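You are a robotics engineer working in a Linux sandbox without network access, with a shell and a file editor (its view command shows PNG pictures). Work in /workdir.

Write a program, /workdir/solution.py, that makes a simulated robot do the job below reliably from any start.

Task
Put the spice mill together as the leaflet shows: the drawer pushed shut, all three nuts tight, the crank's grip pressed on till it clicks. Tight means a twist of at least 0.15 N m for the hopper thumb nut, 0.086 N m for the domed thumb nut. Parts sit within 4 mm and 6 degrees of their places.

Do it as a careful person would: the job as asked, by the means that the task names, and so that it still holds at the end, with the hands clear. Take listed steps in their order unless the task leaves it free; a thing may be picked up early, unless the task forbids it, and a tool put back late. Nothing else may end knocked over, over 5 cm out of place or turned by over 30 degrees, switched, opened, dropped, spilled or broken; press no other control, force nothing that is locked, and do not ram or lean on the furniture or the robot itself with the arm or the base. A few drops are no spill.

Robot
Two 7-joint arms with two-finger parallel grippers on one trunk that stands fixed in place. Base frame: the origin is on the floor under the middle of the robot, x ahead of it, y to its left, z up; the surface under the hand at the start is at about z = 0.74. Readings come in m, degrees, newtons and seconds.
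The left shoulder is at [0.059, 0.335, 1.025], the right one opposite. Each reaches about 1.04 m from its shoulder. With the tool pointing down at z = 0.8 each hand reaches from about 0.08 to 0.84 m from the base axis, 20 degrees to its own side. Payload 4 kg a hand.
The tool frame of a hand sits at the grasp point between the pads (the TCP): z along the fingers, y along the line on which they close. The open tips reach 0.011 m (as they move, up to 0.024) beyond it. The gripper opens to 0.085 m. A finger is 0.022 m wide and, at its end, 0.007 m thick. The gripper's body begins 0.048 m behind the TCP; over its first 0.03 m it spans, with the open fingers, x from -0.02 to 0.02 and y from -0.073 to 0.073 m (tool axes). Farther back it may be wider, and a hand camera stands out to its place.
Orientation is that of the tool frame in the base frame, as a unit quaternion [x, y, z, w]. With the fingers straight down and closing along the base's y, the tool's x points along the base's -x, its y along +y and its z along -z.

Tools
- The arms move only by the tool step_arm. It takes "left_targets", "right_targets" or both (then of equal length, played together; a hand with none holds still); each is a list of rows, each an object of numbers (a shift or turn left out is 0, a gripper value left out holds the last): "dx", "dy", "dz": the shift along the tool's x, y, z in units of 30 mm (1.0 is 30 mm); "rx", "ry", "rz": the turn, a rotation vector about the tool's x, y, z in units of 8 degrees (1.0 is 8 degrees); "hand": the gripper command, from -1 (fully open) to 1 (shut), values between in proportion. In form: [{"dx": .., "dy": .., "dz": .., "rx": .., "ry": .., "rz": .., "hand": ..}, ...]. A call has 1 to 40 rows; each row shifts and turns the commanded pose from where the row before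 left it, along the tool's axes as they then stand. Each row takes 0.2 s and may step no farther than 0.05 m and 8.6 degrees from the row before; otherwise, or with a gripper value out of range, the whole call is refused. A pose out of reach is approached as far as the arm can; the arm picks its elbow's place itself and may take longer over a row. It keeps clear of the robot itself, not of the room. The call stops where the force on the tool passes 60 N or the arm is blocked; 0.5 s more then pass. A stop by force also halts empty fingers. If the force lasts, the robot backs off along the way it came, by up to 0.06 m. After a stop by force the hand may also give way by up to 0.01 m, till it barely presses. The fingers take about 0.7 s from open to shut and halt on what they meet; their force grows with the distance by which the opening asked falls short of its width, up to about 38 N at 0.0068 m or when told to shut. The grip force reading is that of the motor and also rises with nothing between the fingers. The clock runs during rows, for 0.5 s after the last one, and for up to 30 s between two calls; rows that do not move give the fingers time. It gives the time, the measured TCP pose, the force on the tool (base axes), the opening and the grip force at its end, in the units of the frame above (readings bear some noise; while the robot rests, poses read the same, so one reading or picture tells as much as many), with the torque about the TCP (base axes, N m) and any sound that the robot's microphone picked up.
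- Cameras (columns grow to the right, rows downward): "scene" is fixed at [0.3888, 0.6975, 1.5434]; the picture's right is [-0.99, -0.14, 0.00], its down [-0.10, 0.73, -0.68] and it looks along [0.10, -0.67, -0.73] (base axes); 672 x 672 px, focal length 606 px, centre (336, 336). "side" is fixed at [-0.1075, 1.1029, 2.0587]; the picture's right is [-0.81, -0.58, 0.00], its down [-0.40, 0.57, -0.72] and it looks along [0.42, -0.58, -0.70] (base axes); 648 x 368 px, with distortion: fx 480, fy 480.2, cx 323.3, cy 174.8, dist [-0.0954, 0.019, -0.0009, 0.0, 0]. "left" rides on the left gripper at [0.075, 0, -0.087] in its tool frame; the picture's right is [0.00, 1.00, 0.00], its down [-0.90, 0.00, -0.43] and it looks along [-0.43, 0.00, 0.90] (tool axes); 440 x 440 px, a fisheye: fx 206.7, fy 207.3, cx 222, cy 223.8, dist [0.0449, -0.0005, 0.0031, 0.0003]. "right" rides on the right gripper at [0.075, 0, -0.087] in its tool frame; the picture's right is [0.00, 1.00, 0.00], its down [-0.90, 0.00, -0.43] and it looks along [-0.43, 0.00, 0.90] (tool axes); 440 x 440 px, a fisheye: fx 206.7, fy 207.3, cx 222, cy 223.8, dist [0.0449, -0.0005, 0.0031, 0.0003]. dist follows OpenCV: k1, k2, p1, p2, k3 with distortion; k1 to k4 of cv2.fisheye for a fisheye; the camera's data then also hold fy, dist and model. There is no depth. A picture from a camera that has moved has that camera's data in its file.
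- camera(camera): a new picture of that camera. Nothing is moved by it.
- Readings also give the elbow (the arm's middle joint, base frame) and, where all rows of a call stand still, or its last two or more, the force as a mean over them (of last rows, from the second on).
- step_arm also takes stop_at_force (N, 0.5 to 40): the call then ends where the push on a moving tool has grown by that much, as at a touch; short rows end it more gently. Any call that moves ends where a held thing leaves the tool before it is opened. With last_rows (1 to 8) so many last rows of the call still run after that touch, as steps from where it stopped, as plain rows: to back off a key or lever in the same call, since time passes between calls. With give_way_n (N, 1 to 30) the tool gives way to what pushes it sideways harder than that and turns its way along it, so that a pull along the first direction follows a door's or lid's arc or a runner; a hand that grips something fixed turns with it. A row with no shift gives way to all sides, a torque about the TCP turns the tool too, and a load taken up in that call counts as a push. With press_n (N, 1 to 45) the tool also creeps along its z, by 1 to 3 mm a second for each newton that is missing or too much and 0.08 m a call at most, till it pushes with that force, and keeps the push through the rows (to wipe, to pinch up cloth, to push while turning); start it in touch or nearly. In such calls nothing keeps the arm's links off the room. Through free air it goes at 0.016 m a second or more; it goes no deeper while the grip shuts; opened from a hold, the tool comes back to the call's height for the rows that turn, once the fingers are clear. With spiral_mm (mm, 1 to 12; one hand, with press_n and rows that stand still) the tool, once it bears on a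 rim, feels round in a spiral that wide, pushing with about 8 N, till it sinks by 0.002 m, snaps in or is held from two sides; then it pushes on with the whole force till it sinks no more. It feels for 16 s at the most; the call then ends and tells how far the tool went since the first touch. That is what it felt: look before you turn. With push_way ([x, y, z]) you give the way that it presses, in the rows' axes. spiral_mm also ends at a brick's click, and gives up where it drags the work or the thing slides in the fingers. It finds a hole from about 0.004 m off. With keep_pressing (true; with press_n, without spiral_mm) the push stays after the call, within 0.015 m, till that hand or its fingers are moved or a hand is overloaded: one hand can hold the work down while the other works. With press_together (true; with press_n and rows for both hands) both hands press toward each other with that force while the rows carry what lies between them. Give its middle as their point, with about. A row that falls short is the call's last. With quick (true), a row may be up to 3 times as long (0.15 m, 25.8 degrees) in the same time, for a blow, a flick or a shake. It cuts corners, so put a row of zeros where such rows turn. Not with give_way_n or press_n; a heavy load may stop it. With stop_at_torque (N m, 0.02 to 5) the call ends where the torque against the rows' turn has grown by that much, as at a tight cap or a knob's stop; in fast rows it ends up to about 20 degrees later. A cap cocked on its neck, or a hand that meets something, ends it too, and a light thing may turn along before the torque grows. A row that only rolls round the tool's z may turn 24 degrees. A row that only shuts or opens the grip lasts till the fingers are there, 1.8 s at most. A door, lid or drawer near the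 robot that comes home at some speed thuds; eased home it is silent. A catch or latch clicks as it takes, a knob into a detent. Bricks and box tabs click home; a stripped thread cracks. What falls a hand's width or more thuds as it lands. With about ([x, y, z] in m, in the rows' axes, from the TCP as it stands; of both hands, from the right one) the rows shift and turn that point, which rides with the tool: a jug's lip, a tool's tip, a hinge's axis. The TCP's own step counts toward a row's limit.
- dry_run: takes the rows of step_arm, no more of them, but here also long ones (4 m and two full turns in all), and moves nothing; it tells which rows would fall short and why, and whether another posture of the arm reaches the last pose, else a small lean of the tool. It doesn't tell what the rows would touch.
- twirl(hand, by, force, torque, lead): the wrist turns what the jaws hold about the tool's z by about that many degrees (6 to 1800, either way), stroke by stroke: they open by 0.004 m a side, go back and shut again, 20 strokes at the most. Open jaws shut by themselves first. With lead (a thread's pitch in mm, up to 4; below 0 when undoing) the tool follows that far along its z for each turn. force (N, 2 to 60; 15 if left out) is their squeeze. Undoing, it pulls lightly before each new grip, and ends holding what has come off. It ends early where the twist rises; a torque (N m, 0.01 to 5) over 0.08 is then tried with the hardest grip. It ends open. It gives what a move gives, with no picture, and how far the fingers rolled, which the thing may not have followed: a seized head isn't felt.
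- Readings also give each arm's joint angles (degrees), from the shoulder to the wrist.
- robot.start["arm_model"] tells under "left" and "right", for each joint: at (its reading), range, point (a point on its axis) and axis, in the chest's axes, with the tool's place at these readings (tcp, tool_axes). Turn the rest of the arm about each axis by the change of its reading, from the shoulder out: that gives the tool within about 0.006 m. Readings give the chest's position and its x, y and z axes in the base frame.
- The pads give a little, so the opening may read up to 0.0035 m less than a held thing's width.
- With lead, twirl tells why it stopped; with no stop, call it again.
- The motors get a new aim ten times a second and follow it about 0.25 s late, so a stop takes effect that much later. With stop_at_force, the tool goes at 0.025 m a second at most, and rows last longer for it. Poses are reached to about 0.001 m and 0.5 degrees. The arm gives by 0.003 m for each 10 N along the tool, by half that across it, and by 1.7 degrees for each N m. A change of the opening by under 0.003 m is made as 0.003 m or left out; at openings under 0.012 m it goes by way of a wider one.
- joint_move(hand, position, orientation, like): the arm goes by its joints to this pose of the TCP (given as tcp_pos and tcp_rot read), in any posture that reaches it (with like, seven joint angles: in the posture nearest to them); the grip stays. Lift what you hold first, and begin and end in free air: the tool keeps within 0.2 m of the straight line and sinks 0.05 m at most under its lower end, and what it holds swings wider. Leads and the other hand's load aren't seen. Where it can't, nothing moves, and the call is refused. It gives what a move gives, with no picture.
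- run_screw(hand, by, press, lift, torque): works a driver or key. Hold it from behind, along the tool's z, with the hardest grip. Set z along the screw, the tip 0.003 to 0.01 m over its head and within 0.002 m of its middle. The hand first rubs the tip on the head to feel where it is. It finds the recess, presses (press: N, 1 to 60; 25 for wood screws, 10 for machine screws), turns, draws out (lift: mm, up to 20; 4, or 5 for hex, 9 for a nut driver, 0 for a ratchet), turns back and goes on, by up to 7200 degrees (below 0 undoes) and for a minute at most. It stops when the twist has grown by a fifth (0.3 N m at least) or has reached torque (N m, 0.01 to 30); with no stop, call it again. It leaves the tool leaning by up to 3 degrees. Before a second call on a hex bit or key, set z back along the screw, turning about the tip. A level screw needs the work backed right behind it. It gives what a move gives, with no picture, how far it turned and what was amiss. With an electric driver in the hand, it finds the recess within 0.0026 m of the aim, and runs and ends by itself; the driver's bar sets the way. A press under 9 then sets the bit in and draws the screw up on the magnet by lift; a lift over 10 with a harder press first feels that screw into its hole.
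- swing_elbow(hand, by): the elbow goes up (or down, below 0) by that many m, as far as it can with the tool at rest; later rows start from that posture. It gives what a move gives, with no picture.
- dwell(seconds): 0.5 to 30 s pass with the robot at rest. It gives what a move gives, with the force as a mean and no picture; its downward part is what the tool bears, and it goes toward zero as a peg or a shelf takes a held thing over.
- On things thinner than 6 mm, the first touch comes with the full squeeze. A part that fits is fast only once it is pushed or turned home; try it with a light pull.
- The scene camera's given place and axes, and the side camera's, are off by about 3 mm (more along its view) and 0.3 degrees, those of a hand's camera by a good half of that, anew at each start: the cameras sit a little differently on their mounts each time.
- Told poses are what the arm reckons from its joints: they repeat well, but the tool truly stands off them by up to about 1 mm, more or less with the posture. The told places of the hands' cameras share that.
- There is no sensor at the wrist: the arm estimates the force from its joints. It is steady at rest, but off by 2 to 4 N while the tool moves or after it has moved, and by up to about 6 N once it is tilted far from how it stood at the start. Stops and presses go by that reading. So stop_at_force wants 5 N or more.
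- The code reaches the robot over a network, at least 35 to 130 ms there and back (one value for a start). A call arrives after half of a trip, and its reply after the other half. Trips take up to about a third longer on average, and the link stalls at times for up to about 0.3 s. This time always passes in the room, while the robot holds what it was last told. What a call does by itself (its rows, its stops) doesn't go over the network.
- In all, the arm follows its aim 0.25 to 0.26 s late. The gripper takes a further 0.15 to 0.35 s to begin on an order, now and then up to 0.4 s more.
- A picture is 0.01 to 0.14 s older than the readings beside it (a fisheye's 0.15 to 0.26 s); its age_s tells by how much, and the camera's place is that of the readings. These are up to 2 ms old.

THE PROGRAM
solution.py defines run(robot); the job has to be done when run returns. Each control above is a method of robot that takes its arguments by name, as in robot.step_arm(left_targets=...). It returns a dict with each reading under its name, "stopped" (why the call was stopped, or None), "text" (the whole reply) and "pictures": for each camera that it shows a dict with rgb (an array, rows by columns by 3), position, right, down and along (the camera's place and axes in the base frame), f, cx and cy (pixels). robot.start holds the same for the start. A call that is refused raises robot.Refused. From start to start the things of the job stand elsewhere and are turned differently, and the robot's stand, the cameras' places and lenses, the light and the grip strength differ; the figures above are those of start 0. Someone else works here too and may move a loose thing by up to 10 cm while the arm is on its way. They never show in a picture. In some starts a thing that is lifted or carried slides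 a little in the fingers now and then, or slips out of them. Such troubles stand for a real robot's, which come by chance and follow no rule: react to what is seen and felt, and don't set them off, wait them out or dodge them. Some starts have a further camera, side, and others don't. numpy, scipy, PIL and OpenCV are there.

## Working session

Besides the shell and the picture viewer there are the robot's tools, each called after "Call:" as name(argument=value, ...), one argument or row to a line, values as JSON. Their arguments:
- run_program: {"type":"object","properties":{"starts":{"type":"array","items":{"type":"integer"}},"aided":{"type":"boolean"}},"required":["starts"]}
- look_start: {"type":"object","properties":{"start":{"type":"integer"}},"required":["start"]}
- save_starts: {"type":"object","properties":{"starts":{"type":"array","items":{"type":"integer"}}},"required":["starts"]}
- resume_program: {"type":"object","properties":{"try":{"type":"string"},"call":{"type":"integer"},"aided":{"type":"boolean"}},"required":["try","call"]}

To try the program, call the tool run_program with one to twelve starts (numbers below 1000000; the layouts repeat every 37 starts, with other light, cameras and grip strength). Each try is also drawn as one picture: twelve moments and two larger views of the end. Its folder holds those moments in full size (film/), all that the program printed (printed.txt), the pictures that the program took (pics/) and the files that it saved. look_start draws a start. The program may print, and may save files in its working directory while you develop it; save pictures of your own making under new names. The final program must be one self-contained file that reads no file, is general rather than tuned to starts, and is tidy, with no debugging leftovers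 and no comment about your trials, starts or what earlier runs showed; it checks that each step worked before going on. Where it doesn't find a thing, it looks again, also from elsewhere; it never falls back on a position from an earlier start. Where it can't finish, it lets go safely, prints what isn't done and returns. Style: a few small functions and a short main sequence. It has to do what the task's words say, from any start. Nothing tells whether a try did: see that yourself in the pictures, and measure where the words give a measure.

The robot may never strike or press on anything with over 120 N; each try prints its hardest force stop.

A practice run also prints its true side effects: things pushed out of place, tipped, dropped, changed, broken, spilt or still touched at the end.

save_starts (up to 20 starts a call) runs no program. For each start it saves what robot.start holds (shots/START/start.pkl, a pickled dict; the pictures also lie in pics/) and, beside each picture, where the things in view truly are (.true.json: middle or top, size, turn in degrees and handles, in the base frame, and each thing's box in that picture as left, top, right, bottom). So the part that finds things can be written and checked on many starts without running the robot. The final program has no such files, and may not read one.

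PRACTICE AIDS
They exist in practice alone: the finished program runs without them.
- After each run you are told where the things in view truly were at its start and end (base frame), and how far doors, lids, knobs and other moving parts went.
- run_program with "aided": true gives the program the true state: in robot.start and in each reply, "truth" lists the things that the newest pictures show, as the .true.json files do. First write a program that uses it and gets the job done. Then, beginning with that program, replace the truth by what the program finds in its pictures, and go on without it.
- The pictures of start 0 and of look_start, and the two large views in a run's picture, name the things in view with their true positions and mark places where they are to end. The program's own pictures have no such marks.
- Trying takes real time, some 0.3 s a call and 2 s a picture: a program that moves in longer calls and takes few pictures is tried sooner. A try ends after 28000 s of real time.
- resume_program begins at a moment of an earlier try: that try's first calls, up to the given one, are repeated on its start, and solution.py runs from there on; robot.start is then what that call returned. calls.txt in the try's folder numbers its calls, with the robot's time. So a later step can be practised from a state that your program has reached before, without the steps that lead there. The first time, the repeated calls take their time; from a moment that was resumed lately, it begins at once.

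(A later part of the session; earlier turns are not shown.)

```bash
cd /workdir && cat src/a_geometry.py src/b_parts.py
```

```text
"""Assembles the spice mill. Lengths are in mm, angles in degrees, poses are 4 x 4 matrices."""
import contextlib
import dataclasses
import functools
import itertools
import operator
import re
import time

import cv2
import numpy as np
from scipy import ndimage
from scipy.spatial import cKDTree
from scipy.spatial.transform import Rotation

# ---------------------------------------------------------------- poses

X, Y, Z = np.eye(3)
first = operator.itemgetter(0)


def unit(v):
    return v / (np.linalg.norm(v, axis=-1, keepdims=True) + 1e-12)


def shift(x=0.0, y=0.0, z=0.0):
    pose = np.eye(4)
    pose[:3, 3] = x, y, z
    return pose


def turn(axis, degrees):
    pose = np.eye(4)
    pose[:3, :3] = Rotation.from_rotvec(np.radians(degrees) * np.asarray(axis, float)).as_matrix()
    return pose


def inv(pose):
    return np.linalg.inv(pose)


def apply(pose, points):
    return np.asarray(points, float) @ pose[:3, :3].T + pose[:3, 3]


def rotvec(pose):
    return np.degrees(Rotation.from_matrix(pose[:3, :3]).as_rotvec())


def tilt_of(pose):
    return np.degrees(np.arccos(np.clip(pose[2, 2], -1, 1)))


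def heading(vector):
    return np.degrees(np.arctan2(vector[1], vector[0]))


def wrap(angle, period=360):
    return (angle + period / 2) % period - period / 2


def grid(xs, ys):
    return np.array([(x, y, 0) for x in xs for y in ys], float)


def upright(pose):
    """The pose with its z axis set vertical by the shortest turn."""
    level = turn(unit(np.cross(pose[:3, 2], Z)), tilt_of(pose)) @ pose
    level[:3, 3] = pose[:3, 3]
    return level


# ---------------------------------------------------------------- shapes

class Box:
    bands = ()

    def __init__(self, x, y, z):
        self.low, self.high = np.array([x, y, z], float).T

    def inside(self, points):
        return np.all((points >= self.low) & (points <= self.high), -1)

    def creases(self, spacing):
        """Points on the edges, each with the normals of the two faces that meet there."""
        middle, half, axes = (self.low + self.high) / 2, (self.high - self.low) / 2, np.eye(3)
        for k, a, b in itertools.product(range(3), (-1, 1), (-1, 1)):
            count = max(1, round(2 * half[k] / spacing))
            along = (np.arange(count)[:, None] + 0.5) / count * 2 - 1
            one, other = a * axes[k - 1], b * axes[k - 2]
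            for point in middle + half * (along * axes[k] + one + other):
                yield point, one, other


class Lathe:
    """A turned solid; its profile runs anticlockwise through (radius, height) pairs."""

    def __init__(self, profile, pose=np.eye(4)):
        self.profile, self.pose = np.array(profile, float).reshape(-1, 2), pose
        ends = np.roll(self.profile, -1, 0)
        self.normals = unit(ends - self.profile) @ [[0, -1], [1, 0]]
        self.bands = [band for band in zip(self.profile, ends, self.normals) if band[2][0] > 0.1]
        r, z = self.profile[:, 0].max(), self.profile[:, 1]
        corners = apply(pose, [[-r, -r, z.min()], [r, r, z.max()]])
        self.low, self.high = corners.min(0), corners.max(0)

    def inside(self, points):
        local = apply(inv(self.pose), points)
        r, z, odd = np.hypot(local[..., 0], local[..., 1]), local[..., 2], False
        for (r0, z0), (r1, z1) in zip(self.profile, np.roll(self.profile, -1, 0)):
            if z0 != z1:
                odd = odd ^ (((z0 > z) != (z1 > z)) & (r < r0 + (z - z0) * (r1 - r0) / (z1 - z0)))
        return odd

    def creases(self, spacing):
        for (r, z), one, other in zip(self.profile, np.roll(self.normals, 1, 0), self.normals):
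            count = max(10, round(2 * np.pi * r / spacing)) if r > 0 else 0
            for angle in np.linspace(0, 2 * np.pi, count, endpoint=False):
                plane = np.array([[np.cos(angle), np.sin(angle), 0], Z]) @ self.pose[:3, :3].T
                yield (r, z) @ plane + self.pose[:3, 3], one @ plane, other @ plane

    def contour(self, eye, spacing):
        """Where the view from eye grazes the round faces: points, tangents and normals."""
        e = apply(inv(self.pose), eye)
        for start, end, normal in self.bands:
            cosine = (start[0] - normal[1] * (e[2] - start[1]) / normal[0]) / (np.hypot(e[0], e[1]) + 1e-9)
            count = max(1, round(np.hypot(*(end - start)) / spacing))
            for side in (-1, 1) if abs(cosine) < 1 else ():
                angle = np.arctan2(e[1], e[0]) + side * np.arccos(cosine)
                plane = np.array([[np.cos(angle), np.sin(angle), 0], Z]) @ self.pose[:3, :3].T
                points = (start + (np.arange(count)[:, None] + 0.5) / count * (end - start)) @ plane
                yield np.stack(np.broadcast_arrays(points + self.pose[:3, 3], unit(end - start) @ plane,
                                                   normal @ plane), 1)


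def tube(inner, outer, low, high, pose=np.eye(4)):
    return Lathe([inner, low, outer, low, outer, high, inner, high], pose)


class Shape:
    """A union of boxes and turned solids that tells which of its edges an eye sees."""

    def __init__(self, *solids, spacing=2.0, cell=0.5):
        self.solids, self.spacing, self.cell = solids, spacing, cell
        self.low = np.min([s.low for s in solids], 0) - 1.25 * cell
        self.high = np.max([s.high for s in solids], 0) + 2 * cell
        self.middle = (self.low + self.high) / 2
        points, one, other = np.array([c for s in solids for c in s.creases(spacing)]).transpose(1, 0, 2)
        outward = unit(one + other)
        flush = self.inside(points + 0.2 * one - 0.1 * other) | self.inside(points + 0.2 * other - 0.1 * one)
        square = np.abs(np.sum(one * other, 1)) < 0.3
        real = ~(flush & square) | self.inside(points + 0.2 * outward)
        self.edges = np.stack([points, unit(np.cross(one, other)), outward], 1)[real]
        self.faces = np.stack([one, other], 1)[real]
        self.cells = np.zeros(np.ceil((self.high - self.low) / cell).astype(int), bool)
        for solid in solids:
            part = tuple(map(slice, *(((np.array([solid.low, solid.high]) - self.low) / cell).astype(int) + [[0], [1]])))
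            self.cells[part] |= solid.inside(self.low + cell * (np.moveaxis(np.mgrid[part], 0, -1) + 0.5))
        skin = self.low + cell * (np.argwhere(self.cells & ~ndimage.binary_erosion(self.cells)) + 0.5)
        _, sparse = np.unique(np.floor(skin / (1.5 * spacing)), axis=0, return_index=True)
        self.skin = np.concatenate([skin[sparse], points])

    def inside(self, points):
        return np.any([s.inside(points) for s in self.solids], 0)

    def hides(self, points, eye):
        """Which points lie behind or in this shape, seen from eye."""
        rays = eye - points
        length = np.linalg.norm(rays, axis=1, keepdims=True)
        rays = rays / length + 1e-9
        bounds = np.stack([self.low - points, self.high - points]) / rays
        near, far = np.maximum(bounds.min(0).max(1), 1.5 * self.cell), np.minimum(bounds.max(0).min(1), length[:, 0])
        hit = near < far
        if hit.any():
            steps = near[hit, None] + (far - near)[hit, None] * np.linspace(0, 1, 48) ** 1.5
            index = (points[hit, None] + steps[..., None] * rays[hit, None] - self.low) / self.cell
            index = np.clip(index.astype(int), 0, np.array(self.cells.shape) - 1)
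            hit[hit] = self.cells[index[..., 0], index[..., 1], index[..., 2]].any(1)
        return hit

    def outline(self, eye):
        """The visible edge points with their tangents and outward directions, and which of them bound the shape."""
        facing = np.einsum('nkj,nj->nk', self.faces, unit(eye - self.edges[:, 0])) > 0.03
        sharp = np.sum(self.faces[:, 0] * self.faces[:, 1], 1) < 0.75
        shown = np.where(sharp, facing.any(1), facing.sum(1) == 1)
        edges = np.concatenate([self.edges[shown]] + [
            line for s in self.solids if s.bands for line in s.contour(eye, self.spacing)])
        lifted = edges[:, 0] + 1.2 * self.cell * edges[:, 2]
        seen = ~self.hides(lifted, eye)
        buried = ~seen & self.inside(lifted)
        if buried.any():
            seen[buried] = ~self.hides(edges[buried, 0] + 3 * self.cell * unit(eye - edges[buried, 0]), eye)
        return edges[seen]

    @functools.cache
    def sketch(self, direction):
        """A sparse outline as seen from afar in a direction."""
        edges = self.outline(self.middle + 300 * unit(np.array(direction)))
        return edges[::len(edges) // 70 + 1]


class Wire:
    """Straight edges that are always in sight, each given by its two ends."""

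    def __init__(self, lines, spacing):
        self.edges = np.array([(point, unit(end - start), 0 * end) for start, end in np.array(lines, float)
                               for point in np.linspace(start, end, round(np.linalg.norm(end - start) / spacing) + 1)])

    def outline(self, eye):
        return self.edges


# ---------------------------------------------------------------- the things on the table

TABLE_TOP, BOARD_TOP = 740.0, 752.0
FLOOR, DECK, STUD, STUD_TOP, CRANK_SEAT, CRANK_PIN = 8.0, 66.0, 55.15, 84.0, 62.0, 85.0
NUT_SEAT, DOME_SEAT, THREAD = DECK + 4, DECK + 74, 5.5
GREY, WALNUT, BEECH, BRASS = (0.01, 0.02), (0.29, 0.22), (0.27, 0.39), (0.25, 0.8)  # log of red / green and green / blue


def square(half, low, high):
    return Box((-half, half), (-half, half), (low, high))


def rod(radius, low, high, pose=np.eye(4)):
    return Lathe([0, low, radius, low, radius, high, 0, high], pose)


def pair(x, y, z):
    """A box and its mirror image across x = 0."""
    return Box(x, y, z), Box((-x[1], -x[0]), y, z)


def all_round(pose, step=15):
    return [pose @ turn(Z, angle) for angle in range(0, 360, step)]


@dataclasses.dataclass(eq=False)
class Hold:
    pose: np.ndarray  # of the hand, in the frame of the thing
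    width: float  # between the fingers
    length: float  # of the line along which the pads touch the thing


@dataclasses.dataclass(eq=False)
class Thing:
    """Something on the table. Its own z axis points up when it stands on its foot, which is at z = 0."""

    name: str
    shape: Shape
    tint: tuple = GREY
    radius: float = 0  # of its body
    period: int = 0  # it looks the same when turned by this angle; 0 for a round thing
    tilts: tuple = (0,)  # at which it can lie
    width: float = 0  # between the fingers
    tips: float = 0  # the height of the fingertips when it is held from above
    band: tuple = ()  # the heights between which the fingers can hold it from the side
    seats: list = ()  # the poses in the case to which it may be brought
    entry: float = 0  # how far over its seat it meets what guides it there
    handles: tuple = (np.eye(4),)  # where it is held across the y axis; the first suits its mounting
    pose: np.ndarray = None  # None while it is not known where it is
    seat: np.ndarray = None  # its pose in the case, once it is mounted
    turned: float = 0  # how far it has been screwed on

    @property
    def core(self):
        return np.array([0, 0, self.shape.middle[2] if self.tint is not GREY else 8])

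    @property
    def elbowroom(self):
        """How far from the case its core has to be for the hand to get at it."""
        return 62 if tilt_of(self.pose) > 20 or self.name == "crank" else self.radius + 24 + 20 * (self.name == "drawer")

    def alike(self, pose):
        """The poses that look the same as this one."""
        return all_round(pose, self.period or 15)

    def holds(self):
        """The holds from above, of which the first two suit its mounting, then those from the side and by the ends."""
        def hand(height, lean, spin, bite, width):
            return shift(z=height) @ turn(Y, -lean) @ turn(Z, spin) @ DOWN @ shift(z=bite - tip_reach(width))

        holds = [Hold(handle @ hand(self.tips + abs(lean) / 9, lean, spin, 0, self.width), self.width, 12 - abs(lean) / 1.5)
                 for lean in (0, 12, -12) for handle in self.handles for spin in (0, 180)]
        leans = range(-45, 46, 15) if self.period else range(0, 181, 10)
        for height, lean, spin, bite in itertools.product(np.linspace(*self.band, 5)[1:4], leans, (0, 180), (2, 6)) if self.band else ():
            pose = hand(height, lean, spin, bite, self.width)
            x, _, z = apply(inv(pose), np.outer(np.arange(*self.band) + 0.5, Z)).T
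            depth = tip_reach(self.width) - z
            length = np.sum((depth > 0.5) & (np.abs(x) < np.minimum(10, 5 + depth)))
            holds += [Hold(handle @ pose, self.width, min(length, 12)) for handle in self.handles
                      if length >= 5 and hand_gap(handle @ pose, self.width + 3, self.shape.skin) > 0]
        tall = self.shape.edges[:, 0, 2].max()
        if not self.period and tall < 50:
            holds += [Hold(hand(tall / 2, 90, spin, 5, tall), tall, 7) for spin in (90, 270)]
        return holds


def make_things():
    case = Shape(square(69.8, 0, 9.6), square(69.8, 56.3, 65.5), *pair((47.5, 60), (-58.5, 58.5), (9.6, 56.3)),
                 Box((-47.5, 47.5), (46, 58.5), (9.6, 56.3)), tube(22, 26, 65.5, 71.5),
                 Box((-22, 22), (-4.3, 4.3), (64, 66.2)),
                 rod(3, 65.5, STUD_TOP, shift(STUD, STUD)), rod(3, 65.5, STUD_TOP, shift(-STUD, -STUD)),
                 spacing=3, cell=1)
    drawer = Shape(*pair((41, 46), (-52, 52), (0, 43.4)), Box((-41, 41), (-52, -47), (0, 43.4)),
                   Box((-41, 41), (47, 52), (0, 43.4)), Box((-41, 41), (-47, 47), (0, 5)),
                   Lathe([0, 0, 3, 0, 3, 8, 9, 10, 9, 16, 6, 18, 0, 18], shift(0, -52, 23.5) @ turn(X, 90)),
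                   spacing=3, cell=1)
    spindle = Shape(Lathe([0, 0, 13.7, 0, 13.7, 2.6, 5, 18.6, 5, CRANK_SEAT, 0, CRANK_SEAT]),
                    square(3.5, CRANK_SEAT, 73), rod(3, 73, 85), spacing=1.5)
    hopper = Shape(Lathe([26.7, 0, 30, 0, 30, 14, 41, 48, 38, 48, 26.7, 12]), tube(5.8, 11, 40, 54),
                   *pair((9, 38), (-4.8, 4.8), (46, 49.7)), *pair((29, 74), (-7.8, 7.8), (0, 3.8)),
                   tube(3.7, 10.3, 0, 3.8, shift(78)), tube(3.7, 10.3, 0, 3.8, shift(-78)), cell=0.7)
    crank = Shape(*pair((4, 11), (-11, 11), (0, 11.8)), Box((-4, 4), (-11, -4), (0, 11.8)),
                  Box((-4, 4), (4, 11), (0, 11.8)), Box((11, 79), (-6.6, 6.6), (0, 6)),
                  rod(10, 0, 6, shift(CRANK_PIN)), rod(2.8, 6, 19.3, shift(CRANK_PIN)), spacing=1.5)
    nut = Shape(Lathe([2.8, 0, 7, 0, 7, 5.3, 11, 5.3, 11, 17, 2.8, 17]), spacing=1.5)
    dome = Shape(Lathe([3, 0, 12, 0, 12, 12, 10.5, 12, 9, 17.3, 3.6, 21, 0, 21, 0, 12, 3, 12]), spacing=1.5)
    grip = Shape(Lathe([3, 0, 8.8, 0, 8.8, 15, 12.8, 19.6, 13.7, 28.8, 11.9, 31.6, 6.4, 36, 0, 36, 0, 14, 3, 14]),
                 spacing=1.5)
    board = Shape(Box((-165, 165), (-300, 300), (0, 12)), Box((-100, -60), (-129, -121), (12, 20)),
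                  Box((-100, -60), (-192, -184), (12, 20)), spacing=5, cell=2)
    board.skin = np.concatenate([board.edges[:, 0], board.skin[board.skin[:, 2] > 13]])
    leaflet = Shape(Box((0, 4), (-210, 210), (0, 326)), spacing=6, cell=2)
    walls = shift(0, -49.5), shift(0, 49.5), shift(43.5) @ turn(Z, 90), shift(-43.5) @ turn(Z, 90)
    studs = [all_round(shift(side * STUD, side * STUD, NUT_SEAT + THREAD)) for side in (1, -1)]
    deck, top = all_round(shift(z=DECK)), all_round(shift(z=DOME_SEAT + THREAD))
    things = [Thing("board", board), Thing("leaflet", leaflet),
              Thing("case", case, WALNUT, 70, 360, (0,), 52, DECK + 0.7, handles=all_round(np.eye(4), 30)[:6]),
              Thing("drawer", drawer, BEECH, 46, 360, (0,), 5, 34, (22, 44), [shift(0, -130, FLOOR)], handles=walls),
              Thing("hopper", hopper, BRASS, 41, 180, (0,), 22, 39, (40, 54), deck[3::12], 46),
              Thing("grip", grip, BEECH, 14, 0, (0, 80, 138, 180), 27, 16, (20, 31), top, 12.5),
              Thing("domed nut", dome, BRASS, 12, 0, (0, 90, 120, 150), 24, 3, (0, 12), top, 6.5),
              Thing("crank", crank, GREY, 11, 360, (0,), 22, 2, (0, 12), top, 23),
              Thing("ring", Shape(tube(15, 21, 0, 15.5)), GREY, 21, 0, (0, 90), 42, 7.5, (0, 16), deck, 6),
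              Thing("spindle", spindle, GREY, 14, 0, (0, 98, 70, 57), 10, 45, (24, 44), deck, 16),
              Thing("first nut", nut, GREY, 11, 0, (0, 90, 180), 22, 9, (5, 17), studs[0], 8.5),
              Thing("second nut", nut, GREY, 11, 0, (0, 90, 180), 22, 9, (5, 17), studs[1], 8.5)]
    return {thing.name: thing for thing in things}


# ---------------------------------------------------------------- the hand

FULL_OPENING = 85.0
DOWN = turn(Y, 180)
CAMERA_MOUNT = shift(75, 0, -87.3) @ turn(Y, -25.46) @ turn(Z, 90)
PAD_EDGES = np.array([[-11, 42.93, -24.3, -11, 42.93, 5.7], [-6, 43, 11.06, 6, 43, 11.06],
                      [11, 44.5, 7.44, 11, 48, 7.44], [11, 49.52, -24.3, 11, 49.52, 5.7],
                      [11, 44.32, -24.3, 11, 44.32, 5.7], [11, 44.5, -26.86, 11, 48.5, -26.86]]).reshape(-1, 2, 3)
OPEN_PADS = Wire(np.concatenate([PAD_EDGES, PAD_EDGES * [1, -1, 1]]), 1.0)
CORNERS = np.array(list(itertools.product((0, 1), repeat=3)))


def tip_reach(opening):
    """How far the fingertips stand beyond the TCP."""
    return np.sqrt(57 ** 2 - (opening / 2 - 6) ** 2) - 32.8


def hand_boxes(opening):
    """The half of the hand at y > 0 as boxes (low and high corner): finger, links, palm, wrist and fittings."""
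    y, z = opening / 2, tip_reach(opening)
    return np.array([[-6, y, z - 4, 6, y + 7, z], [-11, y, z - 10, 11, y + 7.5, z - 3.6],
                     [-11, y, z - 38, 11, y + 13, z - 10],
                     [-15, y + 2, z - 50, 15, y + 26, z - 35], [-20, y, z - 68, 20, min(73, y + 45), z - 50],
                     [-20, 0, -100, 20, 44, -48], [-20, 0, -100, 20, 73, z - 68], [-40, 0, -200, 40, 40, -100],
                     [-47, 0, -370, 47, 47, -200], [-58, 0, -124, -37, 20, -82], [37, 0, -125, 99, 15, -81],
                     [38, 0, -182, 86, 47, -129]]).reshape(-1, 2, 3)


def box_corners(boxes):
    corners = boxes[:, CORNERS, np.arange(3)]
    return np.concatenate([corners, corners * [1, -1, 1]])


def hand_gap(tool, opening, points):
    """How near the hand comes to any of the points, up to 40 mm."""
    boxes, local = hand_boxes(opening), apply(inv(tool), points)
    local[:, 1] = np.abs(local[:, 1])
    near = local[np.all((local > boxes[:, 0].min(0) - 40) & (local < boxes[:, 1].max(0) + 40), 1), None]
    return np.sqrt(np.square(np.maximum(np.maximum(boxes[:, 0] - near, near - boxes[:, 1]), 0)).sum(2).min(initial=1600))
```

```bash
cd /workdir && cat src/c_vision.py src/d_arm.py src/e_bench.py
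```

```text
# ---------------------------------------------------------------- pictures

OPPONENT = np.array([[1, 1, 1], [2.4, -2.4, 0], [1.2, 1.2, -2.4]], np.float32).T / 3


class View:
    """A picture of a hand's fisheye camera, with the pose of that camera and of the hand."""

    def __init__(self, picture, pose, tool, opening):
        self.tool = tool
        self.place(pose)
        self.focal, self.centre = np.array([picture["f"], picture["fy"]]), np.array([picture["cx"], picture["cy"]])
        self.bend = np.append(picture["dist"][::-1], 1.0)
        self.rgb = cv2.GaussianBlur(picture["rgb"].astype(np.float32), (0, 0), 0.5)
        self.image = self.rgb @ OPPONENT
        self.tint = -np.diff(np.log(self.rgb + 10), axis=2)
        self.free = np.zeros(self.rgb.shape[:2], np.uint8)
        self.free[4:-4, 4:-4] = 1
        self.free &= cv2.circle(np.zeros_like(self.free), tuple(self.centre.astype(int)), 240, 1, -1)
        for corners in box_corners(hand_boxes(opening)[:7]).astype(float):
            frame = (corners[:, None] + np.linspace(0, 1, 5)[:, None, None, None] * (corners - corners[:, None]))
            cv2.fillConvexPoly(self.free, cv2.convexHull(self.project(apply(tool, frame.reshape(-1, 3))).astype(np.int32)), 0)

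    def place(self, pose):
        self.eye, self.from_base = pose[:3, 3], inv(pose)

    def project(self, points):
        local = apply(self.from_base, points)
        radius = np.hypot(local[..., :1], local[..., 1:2]) + 1e-9
        angle = np.minimum(np.arctan2(radius, local[..., 2:]), 1.6)
        return self.centre + self.focal * local[..., :2] / radius * angle * np.polyval(self.bend, angle ** 2)

    def index(self, pixels):
        index = np.clip(np.rint(pixels).astype(int), 0, np.array(self.free.shape[::-1]) - 1)
        return index[..., 1], index[..., 0]

    def shows(self, pixels):
        return self.free[self.index(pixels)] > 0

    def ridges(self):
        """How clearly an edge runs through each pixel, for each of eight directions."""
        smooth = cv2.GaussianBlur(self.image, (0, 0), 0.6)
        down, right = np.gradient(smooth, axis=(0, 1)) / (smooth[..., :1] + 25)
        slopes = np.array([np.linalg.norm(right * np.cos(a) + down * np.sin(a), axis=2) for a in np.arange(8) * np.pi / 8])
        return np.clip((np.roll(slopes, 4, 0) - slopes) / 0.05 - 0.15, 0, 1).astype(np.float32)

    def knots(self):
        """Where edges of all directions lie close together, as round a small thing."""
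        return np.sort([cv2.GaussianBlur(ridge, (0, 0), 5) for ridge in self.ridges], 0)[:4].mean(0)

    def sees(self, points, others=()):
        seen = self.shows(self.project(points))
        for other, place in others:
            if seen.any():
                seen[seen] = ~other.hides(apply(inv(place), points[seen]), apply(inv(place), self.eye))
        return seen

    def tints(self, points, others=()):
        return self.tint[self.index(self.project(points[self.sees(points, others)]))]

    def sample(self, image, pixels):
        pixels = pixels.astype(np.float32)
        return cv2.remap(image, pixels[..., 0], pixels[..., 1], cv2.INTER_CUBIC, borderMode=cv2.BORDER_REPLICATE)

    def edges(self, shape, pose, others=()):
        """The edge points of a shape, in its own frame, that this picture should show."""
        edges = shape.outline(apply(inv(pose), self.eye))
        return edges[self.sees(apply(pose, edges[:, 0]), others)]

    def probe(self, edges, pose, reach):
        """For each edge point: its pixel, its normal, and the offset and contrast of the nearest edge across it."""
        pixels = self.project(apply(pose, edges[:, 0]))
        along = unit(self.project(apply(pose, edges[:, 0] + 0.1 * edges[:, 1])) - pixels)
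        normal = along @ [[0, 1], [-1, 0]]
        offsets = np.arange(-reach - 1, reach + 1.1, 0.5)
        line = pixels[:, None] + offsets[:, None] * normal[:, None]
        before, middle, after = (self.sample(self.image, line + k * along[:, None]) for k in (-1, 0, 1))
        level = middle[:, 1:-1, 0] + 25
        across = np.linalg.norm((before + middle + after)[:, 2:] - (before + middle + after)[:, :-2], axis=2) / 3
        slope = across / level
        left, peak, right = across[:, :-2], across[:, 1:-1], across[:, 2:]
        contrast = (slope - np.linalg.norm(after - before, axis=2)[:, 1:-1] / 2 / level)[:, 1:-1]
        merit = np.sqrt(np.clip(contrast, 0, 0.15)) * np.exp(-(offsets[2:-2] / reach) ** 2)
        merit *= (peak >= left) & (peak > right)
        best = np.arange(len(edges)), merit.argmax(1)
        fine = 0.25 * (left - right)[best] / np.minimum((left + right - 2 * peak)[best], -1e-6)
        return pixels, normal, offsets[2:-2][best[1]] + np.clip(fine, -0.5, 0.5), contrast[best] * (merit[best] > 0)


def nudged(pose, step, pivot):
    """The pose turned about pivot and shifted, by a step given in the base frame."""
    return shift(*pivot + step[:3]) @ turn(step[3:], 1) @ shift(*-pivot) @ pose


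def fit(shape, pose, views, slack, others=(), reaches=(5, 4, 3, 2, 2, 1.5), frame=None):
    """Draws a shape onto the edges in the views; slack is how far it may shift along and turn about the frame's axes."""
    frame = shift(*pose[:3, 3]) if frame is None else frame
    axes, pivot = np.kron(np.eye(2), frame[:3, :3]), frame[:3, 3]
    prior, total = axes @ np.diag(1 / np.square(slack)) @ axes.T, np.zeros(6)
    for count, reach in enumerate(reaches):
        if count % 3 == 0:
            outlines = [(view, view.edges(shape, pose, others)) for view in views]
        rows, gaps, weights = [np.zeros((0, 6))], [[]], [[]]
        for view, edges in outlines:
            if len(edges):
                pixels, normal, offset, contrast = view.probe(edges, pose, reach)
                points = apply(pose, edges[:, 0])
                pull = np.sum((view.project(points + 0.1 * np.eye(3)[:, None]) - pixels) * normal, 2).T / 0.1
                rows.append(np.hstack([pull, np.radians(np.cross(points - pivot, pull))]))
                gaps.append(offset)
                weights.append(np.clip(contrast / 0.06 - 0.15, 0, 1))
        rows, gaps, weights, step = np.vstack(rows), np.concatenate(gaps), np.concatenate(weights), np.zeros(6)
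        for width in (reach, reach / 2, reach / 3, reach / 3):
            trust = weights / (1 + ((gaps - rows @ step) / width) ** 2) ** 2 / width ** 2 / 4
            step = np.linalg.solve(rows.T * trust @ rows + prior, rows.T * trust @ gaps - prior @ total)
        pose, pivot, total = nudged(pose, step, pivot), pivot + step[:3], total + step
    return pose


def support(shape, pose, views, others=()):
    """The share of the shape's edges that the views show, and the number of edge points tested."""
    found = [[]]
    for view in views:
        edges = view.edges(shape, pose, others)
        if len(edges):
            _, _, offset, contrast = view.probe(edges, pose, 1.5)
            found.append(np.clip(contrast / 0.05 - 0.15, 0, 1) * np.exp(-(offset / 1.1) ** 2))
    found = np.concatenate(found)
    return found.sum() / (len(found) + 5), len(found)


def scan(shape, pose, views, offsets):
    """Roughly how well the views show the shape when it is shifted by each of the offsets."""
    found, tested = 0, 0
    for view in views:
        edges = shape.sketch(tuple(np.rint(5 * unit(apply(inv(pose), view.eye) - shape.middle))))
        points = apply(pose, edges[:, 0])
        along = view.project(apply(pose, edges[:, 0] + edges[:, 1])) - view.project(points)
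        direction = np.rint(heading(along.T) / 22.5).astype(int) % 8
        index = view.index(view.project(points + offsets[:, None]))
        found = found + np.mean(view.ridges[(direction, *index)] * view.free[index], 1)
        tested = tested + np.mean(view.free[index], 1)
    return found / (tested + 0.3)


# ---------------------------------------------------------------- the arms

CRUISE, UPPER_ARM, FOREARM, WRIST, SWIVEL = 1000.0, 421.0, 314.5, 310.0, -20.0


class Trouble(Exception):
    """A step went wrong, so that it has to be tried afresh."""


def lean_and_yaw(tool):
    """Splits a hand's orientation into its lean from straight down (a rotation vector) and its yaw."""
    swing = unit(np.cross(-Z, tool[:3, 2])) * (180 - tilt_of(tool))
    return np.r_[swing, heading(-(turn(swing, -1) @ tool)[:3, 0])]


def at_height(pose, height):
    return shift(z=height - pose[2, 3]) @ pose


def between(start, goal, pace):
    """The poses of a straight move from start to goal, pace mm apart."""
    step = np.r_[goal[:3, 3] - start[:3, 3], rotvec(goal @ inv(start))]
    count = int(max(np.linalg.norm(step[:3]) / pace, np.linalg.norm(step[3:]) / min(8.2, pace))) + 1
    return [nudged(start, step * (k + 1) / count, start[:3, 3]) for k in range(count)]


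class Arm:
    def __init__(self, robot, name, bench):
        self.robot, self.name, self.bench = robot, name, bench
        self.side = 1 if name == "left" else -1
        self.shoulder = 1000 * np.array(robot.start["chest position"]) + (59, 335 * self.side, 0)
        self.mount, self.cast, self.busy = CAMERA_MOUNT, 0, False
        self.held, self.hold, self.in_hand = None, None, None
        self.home = shift(330, 420 * self.side, 1040) @ turn(Z, 120 * self.side) @ DOWN
        self.read(robot.start)
        self.aim = self.pose

    @property
    def partner(self):
        return self.bench.arms[self is self.bench.arms[0]]

    @property
    def load(self):
        """The pose of what the hand holds."""
        return self.pose @ self.in_hand

    def stretch(self, wrist):
        return np.linalg.norm(wrist - self.shoulder, axis=-1)

    def spans(self, goal):
        """Whether goal is within the arm's length and away from where the other hand is parked."""
        ends = apply(goal, [0 * Z, -WRIST * Z])
        return 280 < self.stretch(ends[1]) < 730 and np.hypot(*(ends - self.partner.home[:3, 3]).T[:2]).min() > 220

    def drawn_in(self, pose):
        """The pose shifted toward the shoulder till the arm reaches it with ease."""
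        wrist = apply(pose, -WRIST * Z) - self.shoulder
        excess = np.hypot(*wrist[:2]) - np.sqrt(705 ** 2 - wrist[2] ** 2)
        return shift(*-max(0, excess) * unit(wrist[:2])) @ pose

    def solve(self, goal):
        """Joint angles with the elbow up and the wrist bent down that about reach goal, or None."""
        if not self.spans(goal):
            return None
        wrist = apply(goal, -WRIST * Z) - self.shoulder
        elbow = np.degrees(np.arccos((wrist @ wrist - UPPER_ARM ** 2 - FOREARM ** 2) / (2 * UPPER_ARM * FOREARM)))
        forearm = turn(Z, SWIVEL * self.side) @ turn(Y, elbow)
        x, y, z = UPPER_ARM * Z + FOREARM * forearm[:3, 2]
        out = np.sqrt(max(0, wrist[:2] @ wrist[:2] - y ** 2))
        yaw, pitch = heading(wrist) - heading((out, y)), heading((wrist[2], out)) - heading((z, x))
        hand = inv(turn(Z, yaw) @ turn(Y, pitch) @ forearm) @ goal @ turn(Z, 180)
        twist, bend, roll = Rotation.from_matrix(hand[:3, :3]).as_euler("ZYZ", degrees=True)
        joints = np.array([-self.side * yaw, pitch, SWIVEL, elbow, self.side * twist, bend, self.side * roll])
        return joints if abs(twist) < 120 and 15 < bend < 112 and abs(roll) < 160 else None

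    def read(self, reply):
        self.reply, self.stopped = reply, reply["stopped"]
        self.pose = shift(*1000 * np.array(reply[self.name + "_tcp_pos"]))
        self.pose[:3, :3] = Rotation.from_quat(reply[self.name + "_tcp_rot"]).as_matrix()
        self.opening, self.joints = 1000 * reply[self.name + "_grip_width"], reply[self.name + "_joint angles"]
        self.bench.sounds += str(reply.get("heard", ""))

    def rows(self, poses):
        steps = [inv(a) @ b for a, b in zip([self.aim, *poses], poses)]
        rows = [dict(zip(("dx", "dy", "dz", "rx", "ry", "rz"), np.r_[s[:3, 3] / 30, rotvec(s) / 8].tolist())) for s in steps]
        return {self.name + "_targets": rows}

    def follow(self, poses, **options):
        """Moves through the poses; tells whether the hand got to the last one without a stop."""
        for batch in (poses[k:k + 40] for k in range(0, len(poses), 40)):
            self.read(self.robot.step_arm(**self.rows(batch), **options))
            yielded = self.stopped or "press_n" in options or "give_way_n" in options
            self.aim = self.pose if yielded else batch[-1]
            self.check_load()
            if self.stopped:
                return False
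        return True

    def line(self, goal, pace=25, **options):
        return self.follow(between(self.aim, goal, pace), **options)

    def rise(self, height, pace=25, **options):
        return self.line(shift(z=height) @ self.aim, pace, **options)

    def roll(self, steps):
        """Turns the hand about its own axis by each of the steps."""
        self.follow([self.aim @ turn(Z, angle) for angle in np.cumsum(steps)])

    def settle(self, goal, like=None):
        """Goes to goal by the joints, which is more exact than a straight move."""
        self.read(self.robot.joint_move(hand=self.name, position=(goal[:3, 3] / 1000).tolist(),
                                        orientation=Rotation.from_matrix(goal[:3, :3]).as_quat().tolist(),
                                        like=list(map(float, self.joints if like is None else like))))
        self.aim = self.pose if self.stopped else goal
        self.check_load()
        if self.stopped:
            raise Trouble(f"the {self.name} hand was stopped: {self.stopped}")

    def set_fingers(self, opening):
        self.read(self.robot.step_arm(**{self.name + "_targets": [{"hand": float(np.clip(1 - 2 * opening / FULL_OPENING, -1, 1))}]}))

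    def twirl(self, angle, torque):
        """Screws on what is between the fingers; tells how far they rolled and whether the twist rose to torque."""
        self.read(self.robot.twirl(hand=self.name, by=angle, lead=1.0, force=15, torque=torque))
        self.aim = self.pose
        if self.stopped and "twist" not in self.stopped:
            raise Trouble(f"the turning ended early: {self.stopped}")
        return self.reply.get("fingers rolled", 0), "torque asked" in (self.stopped or "")

    def check_load(self):
        if self.held and (self.opening < max(1.5, self.hold.width - 8) or re.search("left the|slipped out", self.stopped or "")):
            lost, self.held = self.held, None
            self.bench.put(lost, None)
            raise Trouble(f"the {lost.name} slipped out of the fingers")
        if self.held:
            self.bench.put(self.held, self.load)

    def release(self):
        self.held = None
        self.set_fingers(self.hold.width + 10)

    def withdraw(self, distance=40):
        self.line(self.aim @ shift(z=-distance), 10)

    def park(self):
        """Takes the hand out of the way, and the arm back to an easy posture."""
        if self.aim is not self.home:
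            self.go(self.home, 30)
            self.settle(self.home, self.solve(self.home))

    def look(self):
        time.sleep(0.4)  # a picture is older than its readings, so the hand has to be at rest for a moment
        picture, tool = self.robot.camera(camera=self.name)["pictures"][self.name], np.eye(4)
        tool[:3, :3] = Rotation.from_matrix(np.stack([picture[k] for k in ("right", "down", "along")], 1)).as_matrix()
        tool = tool @ inv(CAMERA_MOUNT)
        tool[:3, 3] = self.pose[:3, 3]
        view = View(picture, tool @ self.mount, tool, self.opening)
        view.tint -= self.cast
        return view

    def calibrate(self, views):
        """Learns how the camera sits on its mount from where the open pads show in the views."""
        offsets = []
        for view in views:
            free, view.free = view.free, np.ones_like(view.free)
            offsets.append((inv(view.tool) @ fit(OPEN_PADS, view.tool, [view], [3, 3, 3, 0.01, 0.01, 0.01]))[:3, 3])
            view.free = free
        self.mount = shift(*-np.median(offsets, 0)) @ self.mount
        for view in views:
            view.place(view.tool @ self.mount)

    def clearance(self, tool):
        return self.bench.clearance(tool, self.opening, self.held, self.in_hand)

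    def route(self, goal, winding, margin):
        """Poses from here to goal, raised wherever the hand or its load would come too near something."""
        start, end = lean_and_yaw(self.aim), lean_and_yaw(goal)
        end[3] = start[3] + winding + wrap(end[3] - start[3] - winding)
        way, swing = goal[:3, 3] - self.aim[:3, 3], end - start
        count = int(max(np.linalg.norm(way) / 22, (np.linalg.norm(swing[:3]) + abs(swing[3])) / 8)) + 1
        poses, heights = [], []
        for share in np.linspace(0, 1, count + 1):
            angles = start + share * swing
            poses.append(shift(*self.aim[:3, 3] + share * way) @ turn(angles[:3], 1) @ turn(Z, angles[3]) @ DOWN)
            clear = (h for h in range(0, 300, 8) if self.clearance(shift(z=h) @ poses[-1]) >= margin)
            heights.append(poses[-1][2, 3] + (next(clear, 300) if 0 < share < 1 else 0))
        heights = np.minimum(np.maximum.accumulate(heights), np.maximum.accumulate(heights[::-1])[::-1])
        path = [self.aim]
        for pose, height in zip(poses[1:], heights[1:]):
            pose, climb = at_height(pose, height), height - path[-1][2, 3]
            if abs(climb) > abs(way[2]) / count + 1:
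                corner = at_height(path[-1], height) if climb > 0 else at_height(pose, path[-1][2, 3])
                path += between(path[-1], corner, 25)
            path += between(path[-1], pose, 25)
        return path[1:]

    def in_reach(self, path):
        sparse = path[::-1][::len(path) // 40 + 1][::-1]
        return "fall short" not in self.robot.dry_run(**self.rows(sparse))["text"]

    def go(self, goal, margin=20):
        """Takes the hand to goal, clear of everything; by the joints, high up, if the posture has to change."""
        joints = self.solve(goal)
        if joints is None:
            raise Trouble(f"the {self.name} hand does not reach where it is needed")
        path = self.route(goal, self.side * (self.joints[6] - joints[6]), margin)
        if self.joints[5] < 0 or abs(self.joints[2] - joints[2]) > 45 or not self.in_reach(path):
            height = max(CRUISE, *(pose[2, 3] for pose in path))
            self.follow(self.route(self.drawn_in(at_height(self.aim, height)), 0, margin))
            self.settle(self.drawn_in(shift(*goal[:2, 3], height) @ turn(Z, lean_and_yaw(goal)[3]) @ DOWN), joints)
            path = self.route(goal, 0, margin)
        if not self.follow(path) or np.linalg.norm(self.pose[:3, 3] - goal[:3, 3]) > 12:
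            self.aim = self.pose
            raise Trouble(f"the {self.name} hand did not get to its goal: {self.stopped}")
        self.settle(goal)


# ---------------------------------------------------------------- what stands where

@functools.lru_cache(16)
def cloud(placed):
    points = [np.zeros((1, 3))] + [apply(np.reshape(pose, (4, 4)), shape.skin) for shape, pose in placed]
    return cKDTree(np.concatenate(points), leafsize=64, balanced_tree=False, compact_nodes=False)


@contextlib.contextmanager
def supposing(poses):
    """Gives things other poses for a while, to try a plan out."""
    before = {thing: thing.pose for thing in poses}
    for thing, pose in poses.items():
        thing.pose = pose
    try:
        yield
    finally:
        for thing, pose in before.items():
            thing.pose = pose


class Bench:
    """The two arms, and what is known of the things on the table."""

    def __init__(self, robot):
        self.sounds = ""  # what the microphone has picked up
        self.arms = [Arm(robot, name, self) for name in ("left", "right")]
        self.things = make_things()
        self.board, self.leaflet, self.case, *self.parts = self.things.values()
        self.asides = itertools.cycle((0, 25, -25))  # each look round is taken from other spots than the last
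        self.site = None  # the pose for the case while room has to be kept for it and for the drawer

    def standing(self, *without):
        return [thing for thing in self.things.values() if thing.pose is not None and thing not in without]

    def riders(self, thing):
        return [part for part in self.parts if thing is self.case and part.seat is not None]

    def put(self, thing, pose):
        """Notes the pose of a thing, and of all that is mounted on it."""
        thing.pose = pose
        for part in self.riders(thing):
            part.pose = None if pose is None else pose @ part.seat

    def ground(self, points, rim=0):
        if self.board.pose is None:
            return np.full(np.shape(points)[:-1], BOARD_TOP)
        x, y, _ = np.moveaxis(apply(inv(self.board.pose), points), -1, 0)
        on_rail = (np.abs(x + 80) < 20 + rim) & (np.abs(np.abs(y + 156.5) - 31.5) < 4 + rim)
        return np.where((np.abs(x) < 165 + rim) & (np.abs(y) < 300 + rim), BOARD_TOP + 8 * on_rail, TABLE_TOP)

    def resting(self, thing, pose):
        """The pose lowered or raised till the thing touches the board or the table."""
        points = apply(pose, thing.shape.edges[:, 0])
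        return shift(z=np.max(self.ground(points, -1.5) - points[:, 2])) @ pose

    def obstacles(self, *without):
        return cloud(tuple((thing.shape, tuple(thing.pose.ravel())) for thing in self.standing(*without)))

    def headroom(self, tool, opening):
        corners = apply(tool, box_corners(hand_boxes(opening)).reshape(-1, 3))
        return np.min(corners[:, 2] - self.ground(corners, 1))

    def room(self, thing, pose):
        """How near the thing would come to anything else at this pose, up to 40 mm."""
        skin = apply(pose, thing.shape.skin[::len(thing.shape.skin) // 700 + 1])
        return min(40, self.obstacles(thing, *self.riders(thing)).query(skin, distance_upper_bound=40)[0].min())

    def clearance(self, tool, opening, held=None, in_hand=None):
        """How near the hand and its load come to anything, up to 40 mm."""
        gap = min(hand_gap(tool, opening, self.obstacles(held, *self.riders(held)).data), self.headroom(tool, opening))
        if held:
            pose = tool @ in_hand
            return min(gap, self.room(held, pose), pose[2, 3] - self.resting(held, pose)[2, 3])
        return gap

    def hiders(self, thing, pose):
        """The shapes and poses of what may hide the thing if it has this pose."""
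        riders = self.riders(thing)
        return [(part.shape, pose @ part.seat) for part in riders] + [
            (other.shape, other.pose) for other in self.standing(thing, self.board, self.leaflet, *riders)
            if np.linalg.norm(other.pose[:3, 3] - pose[:3, 3]) < 220]
```

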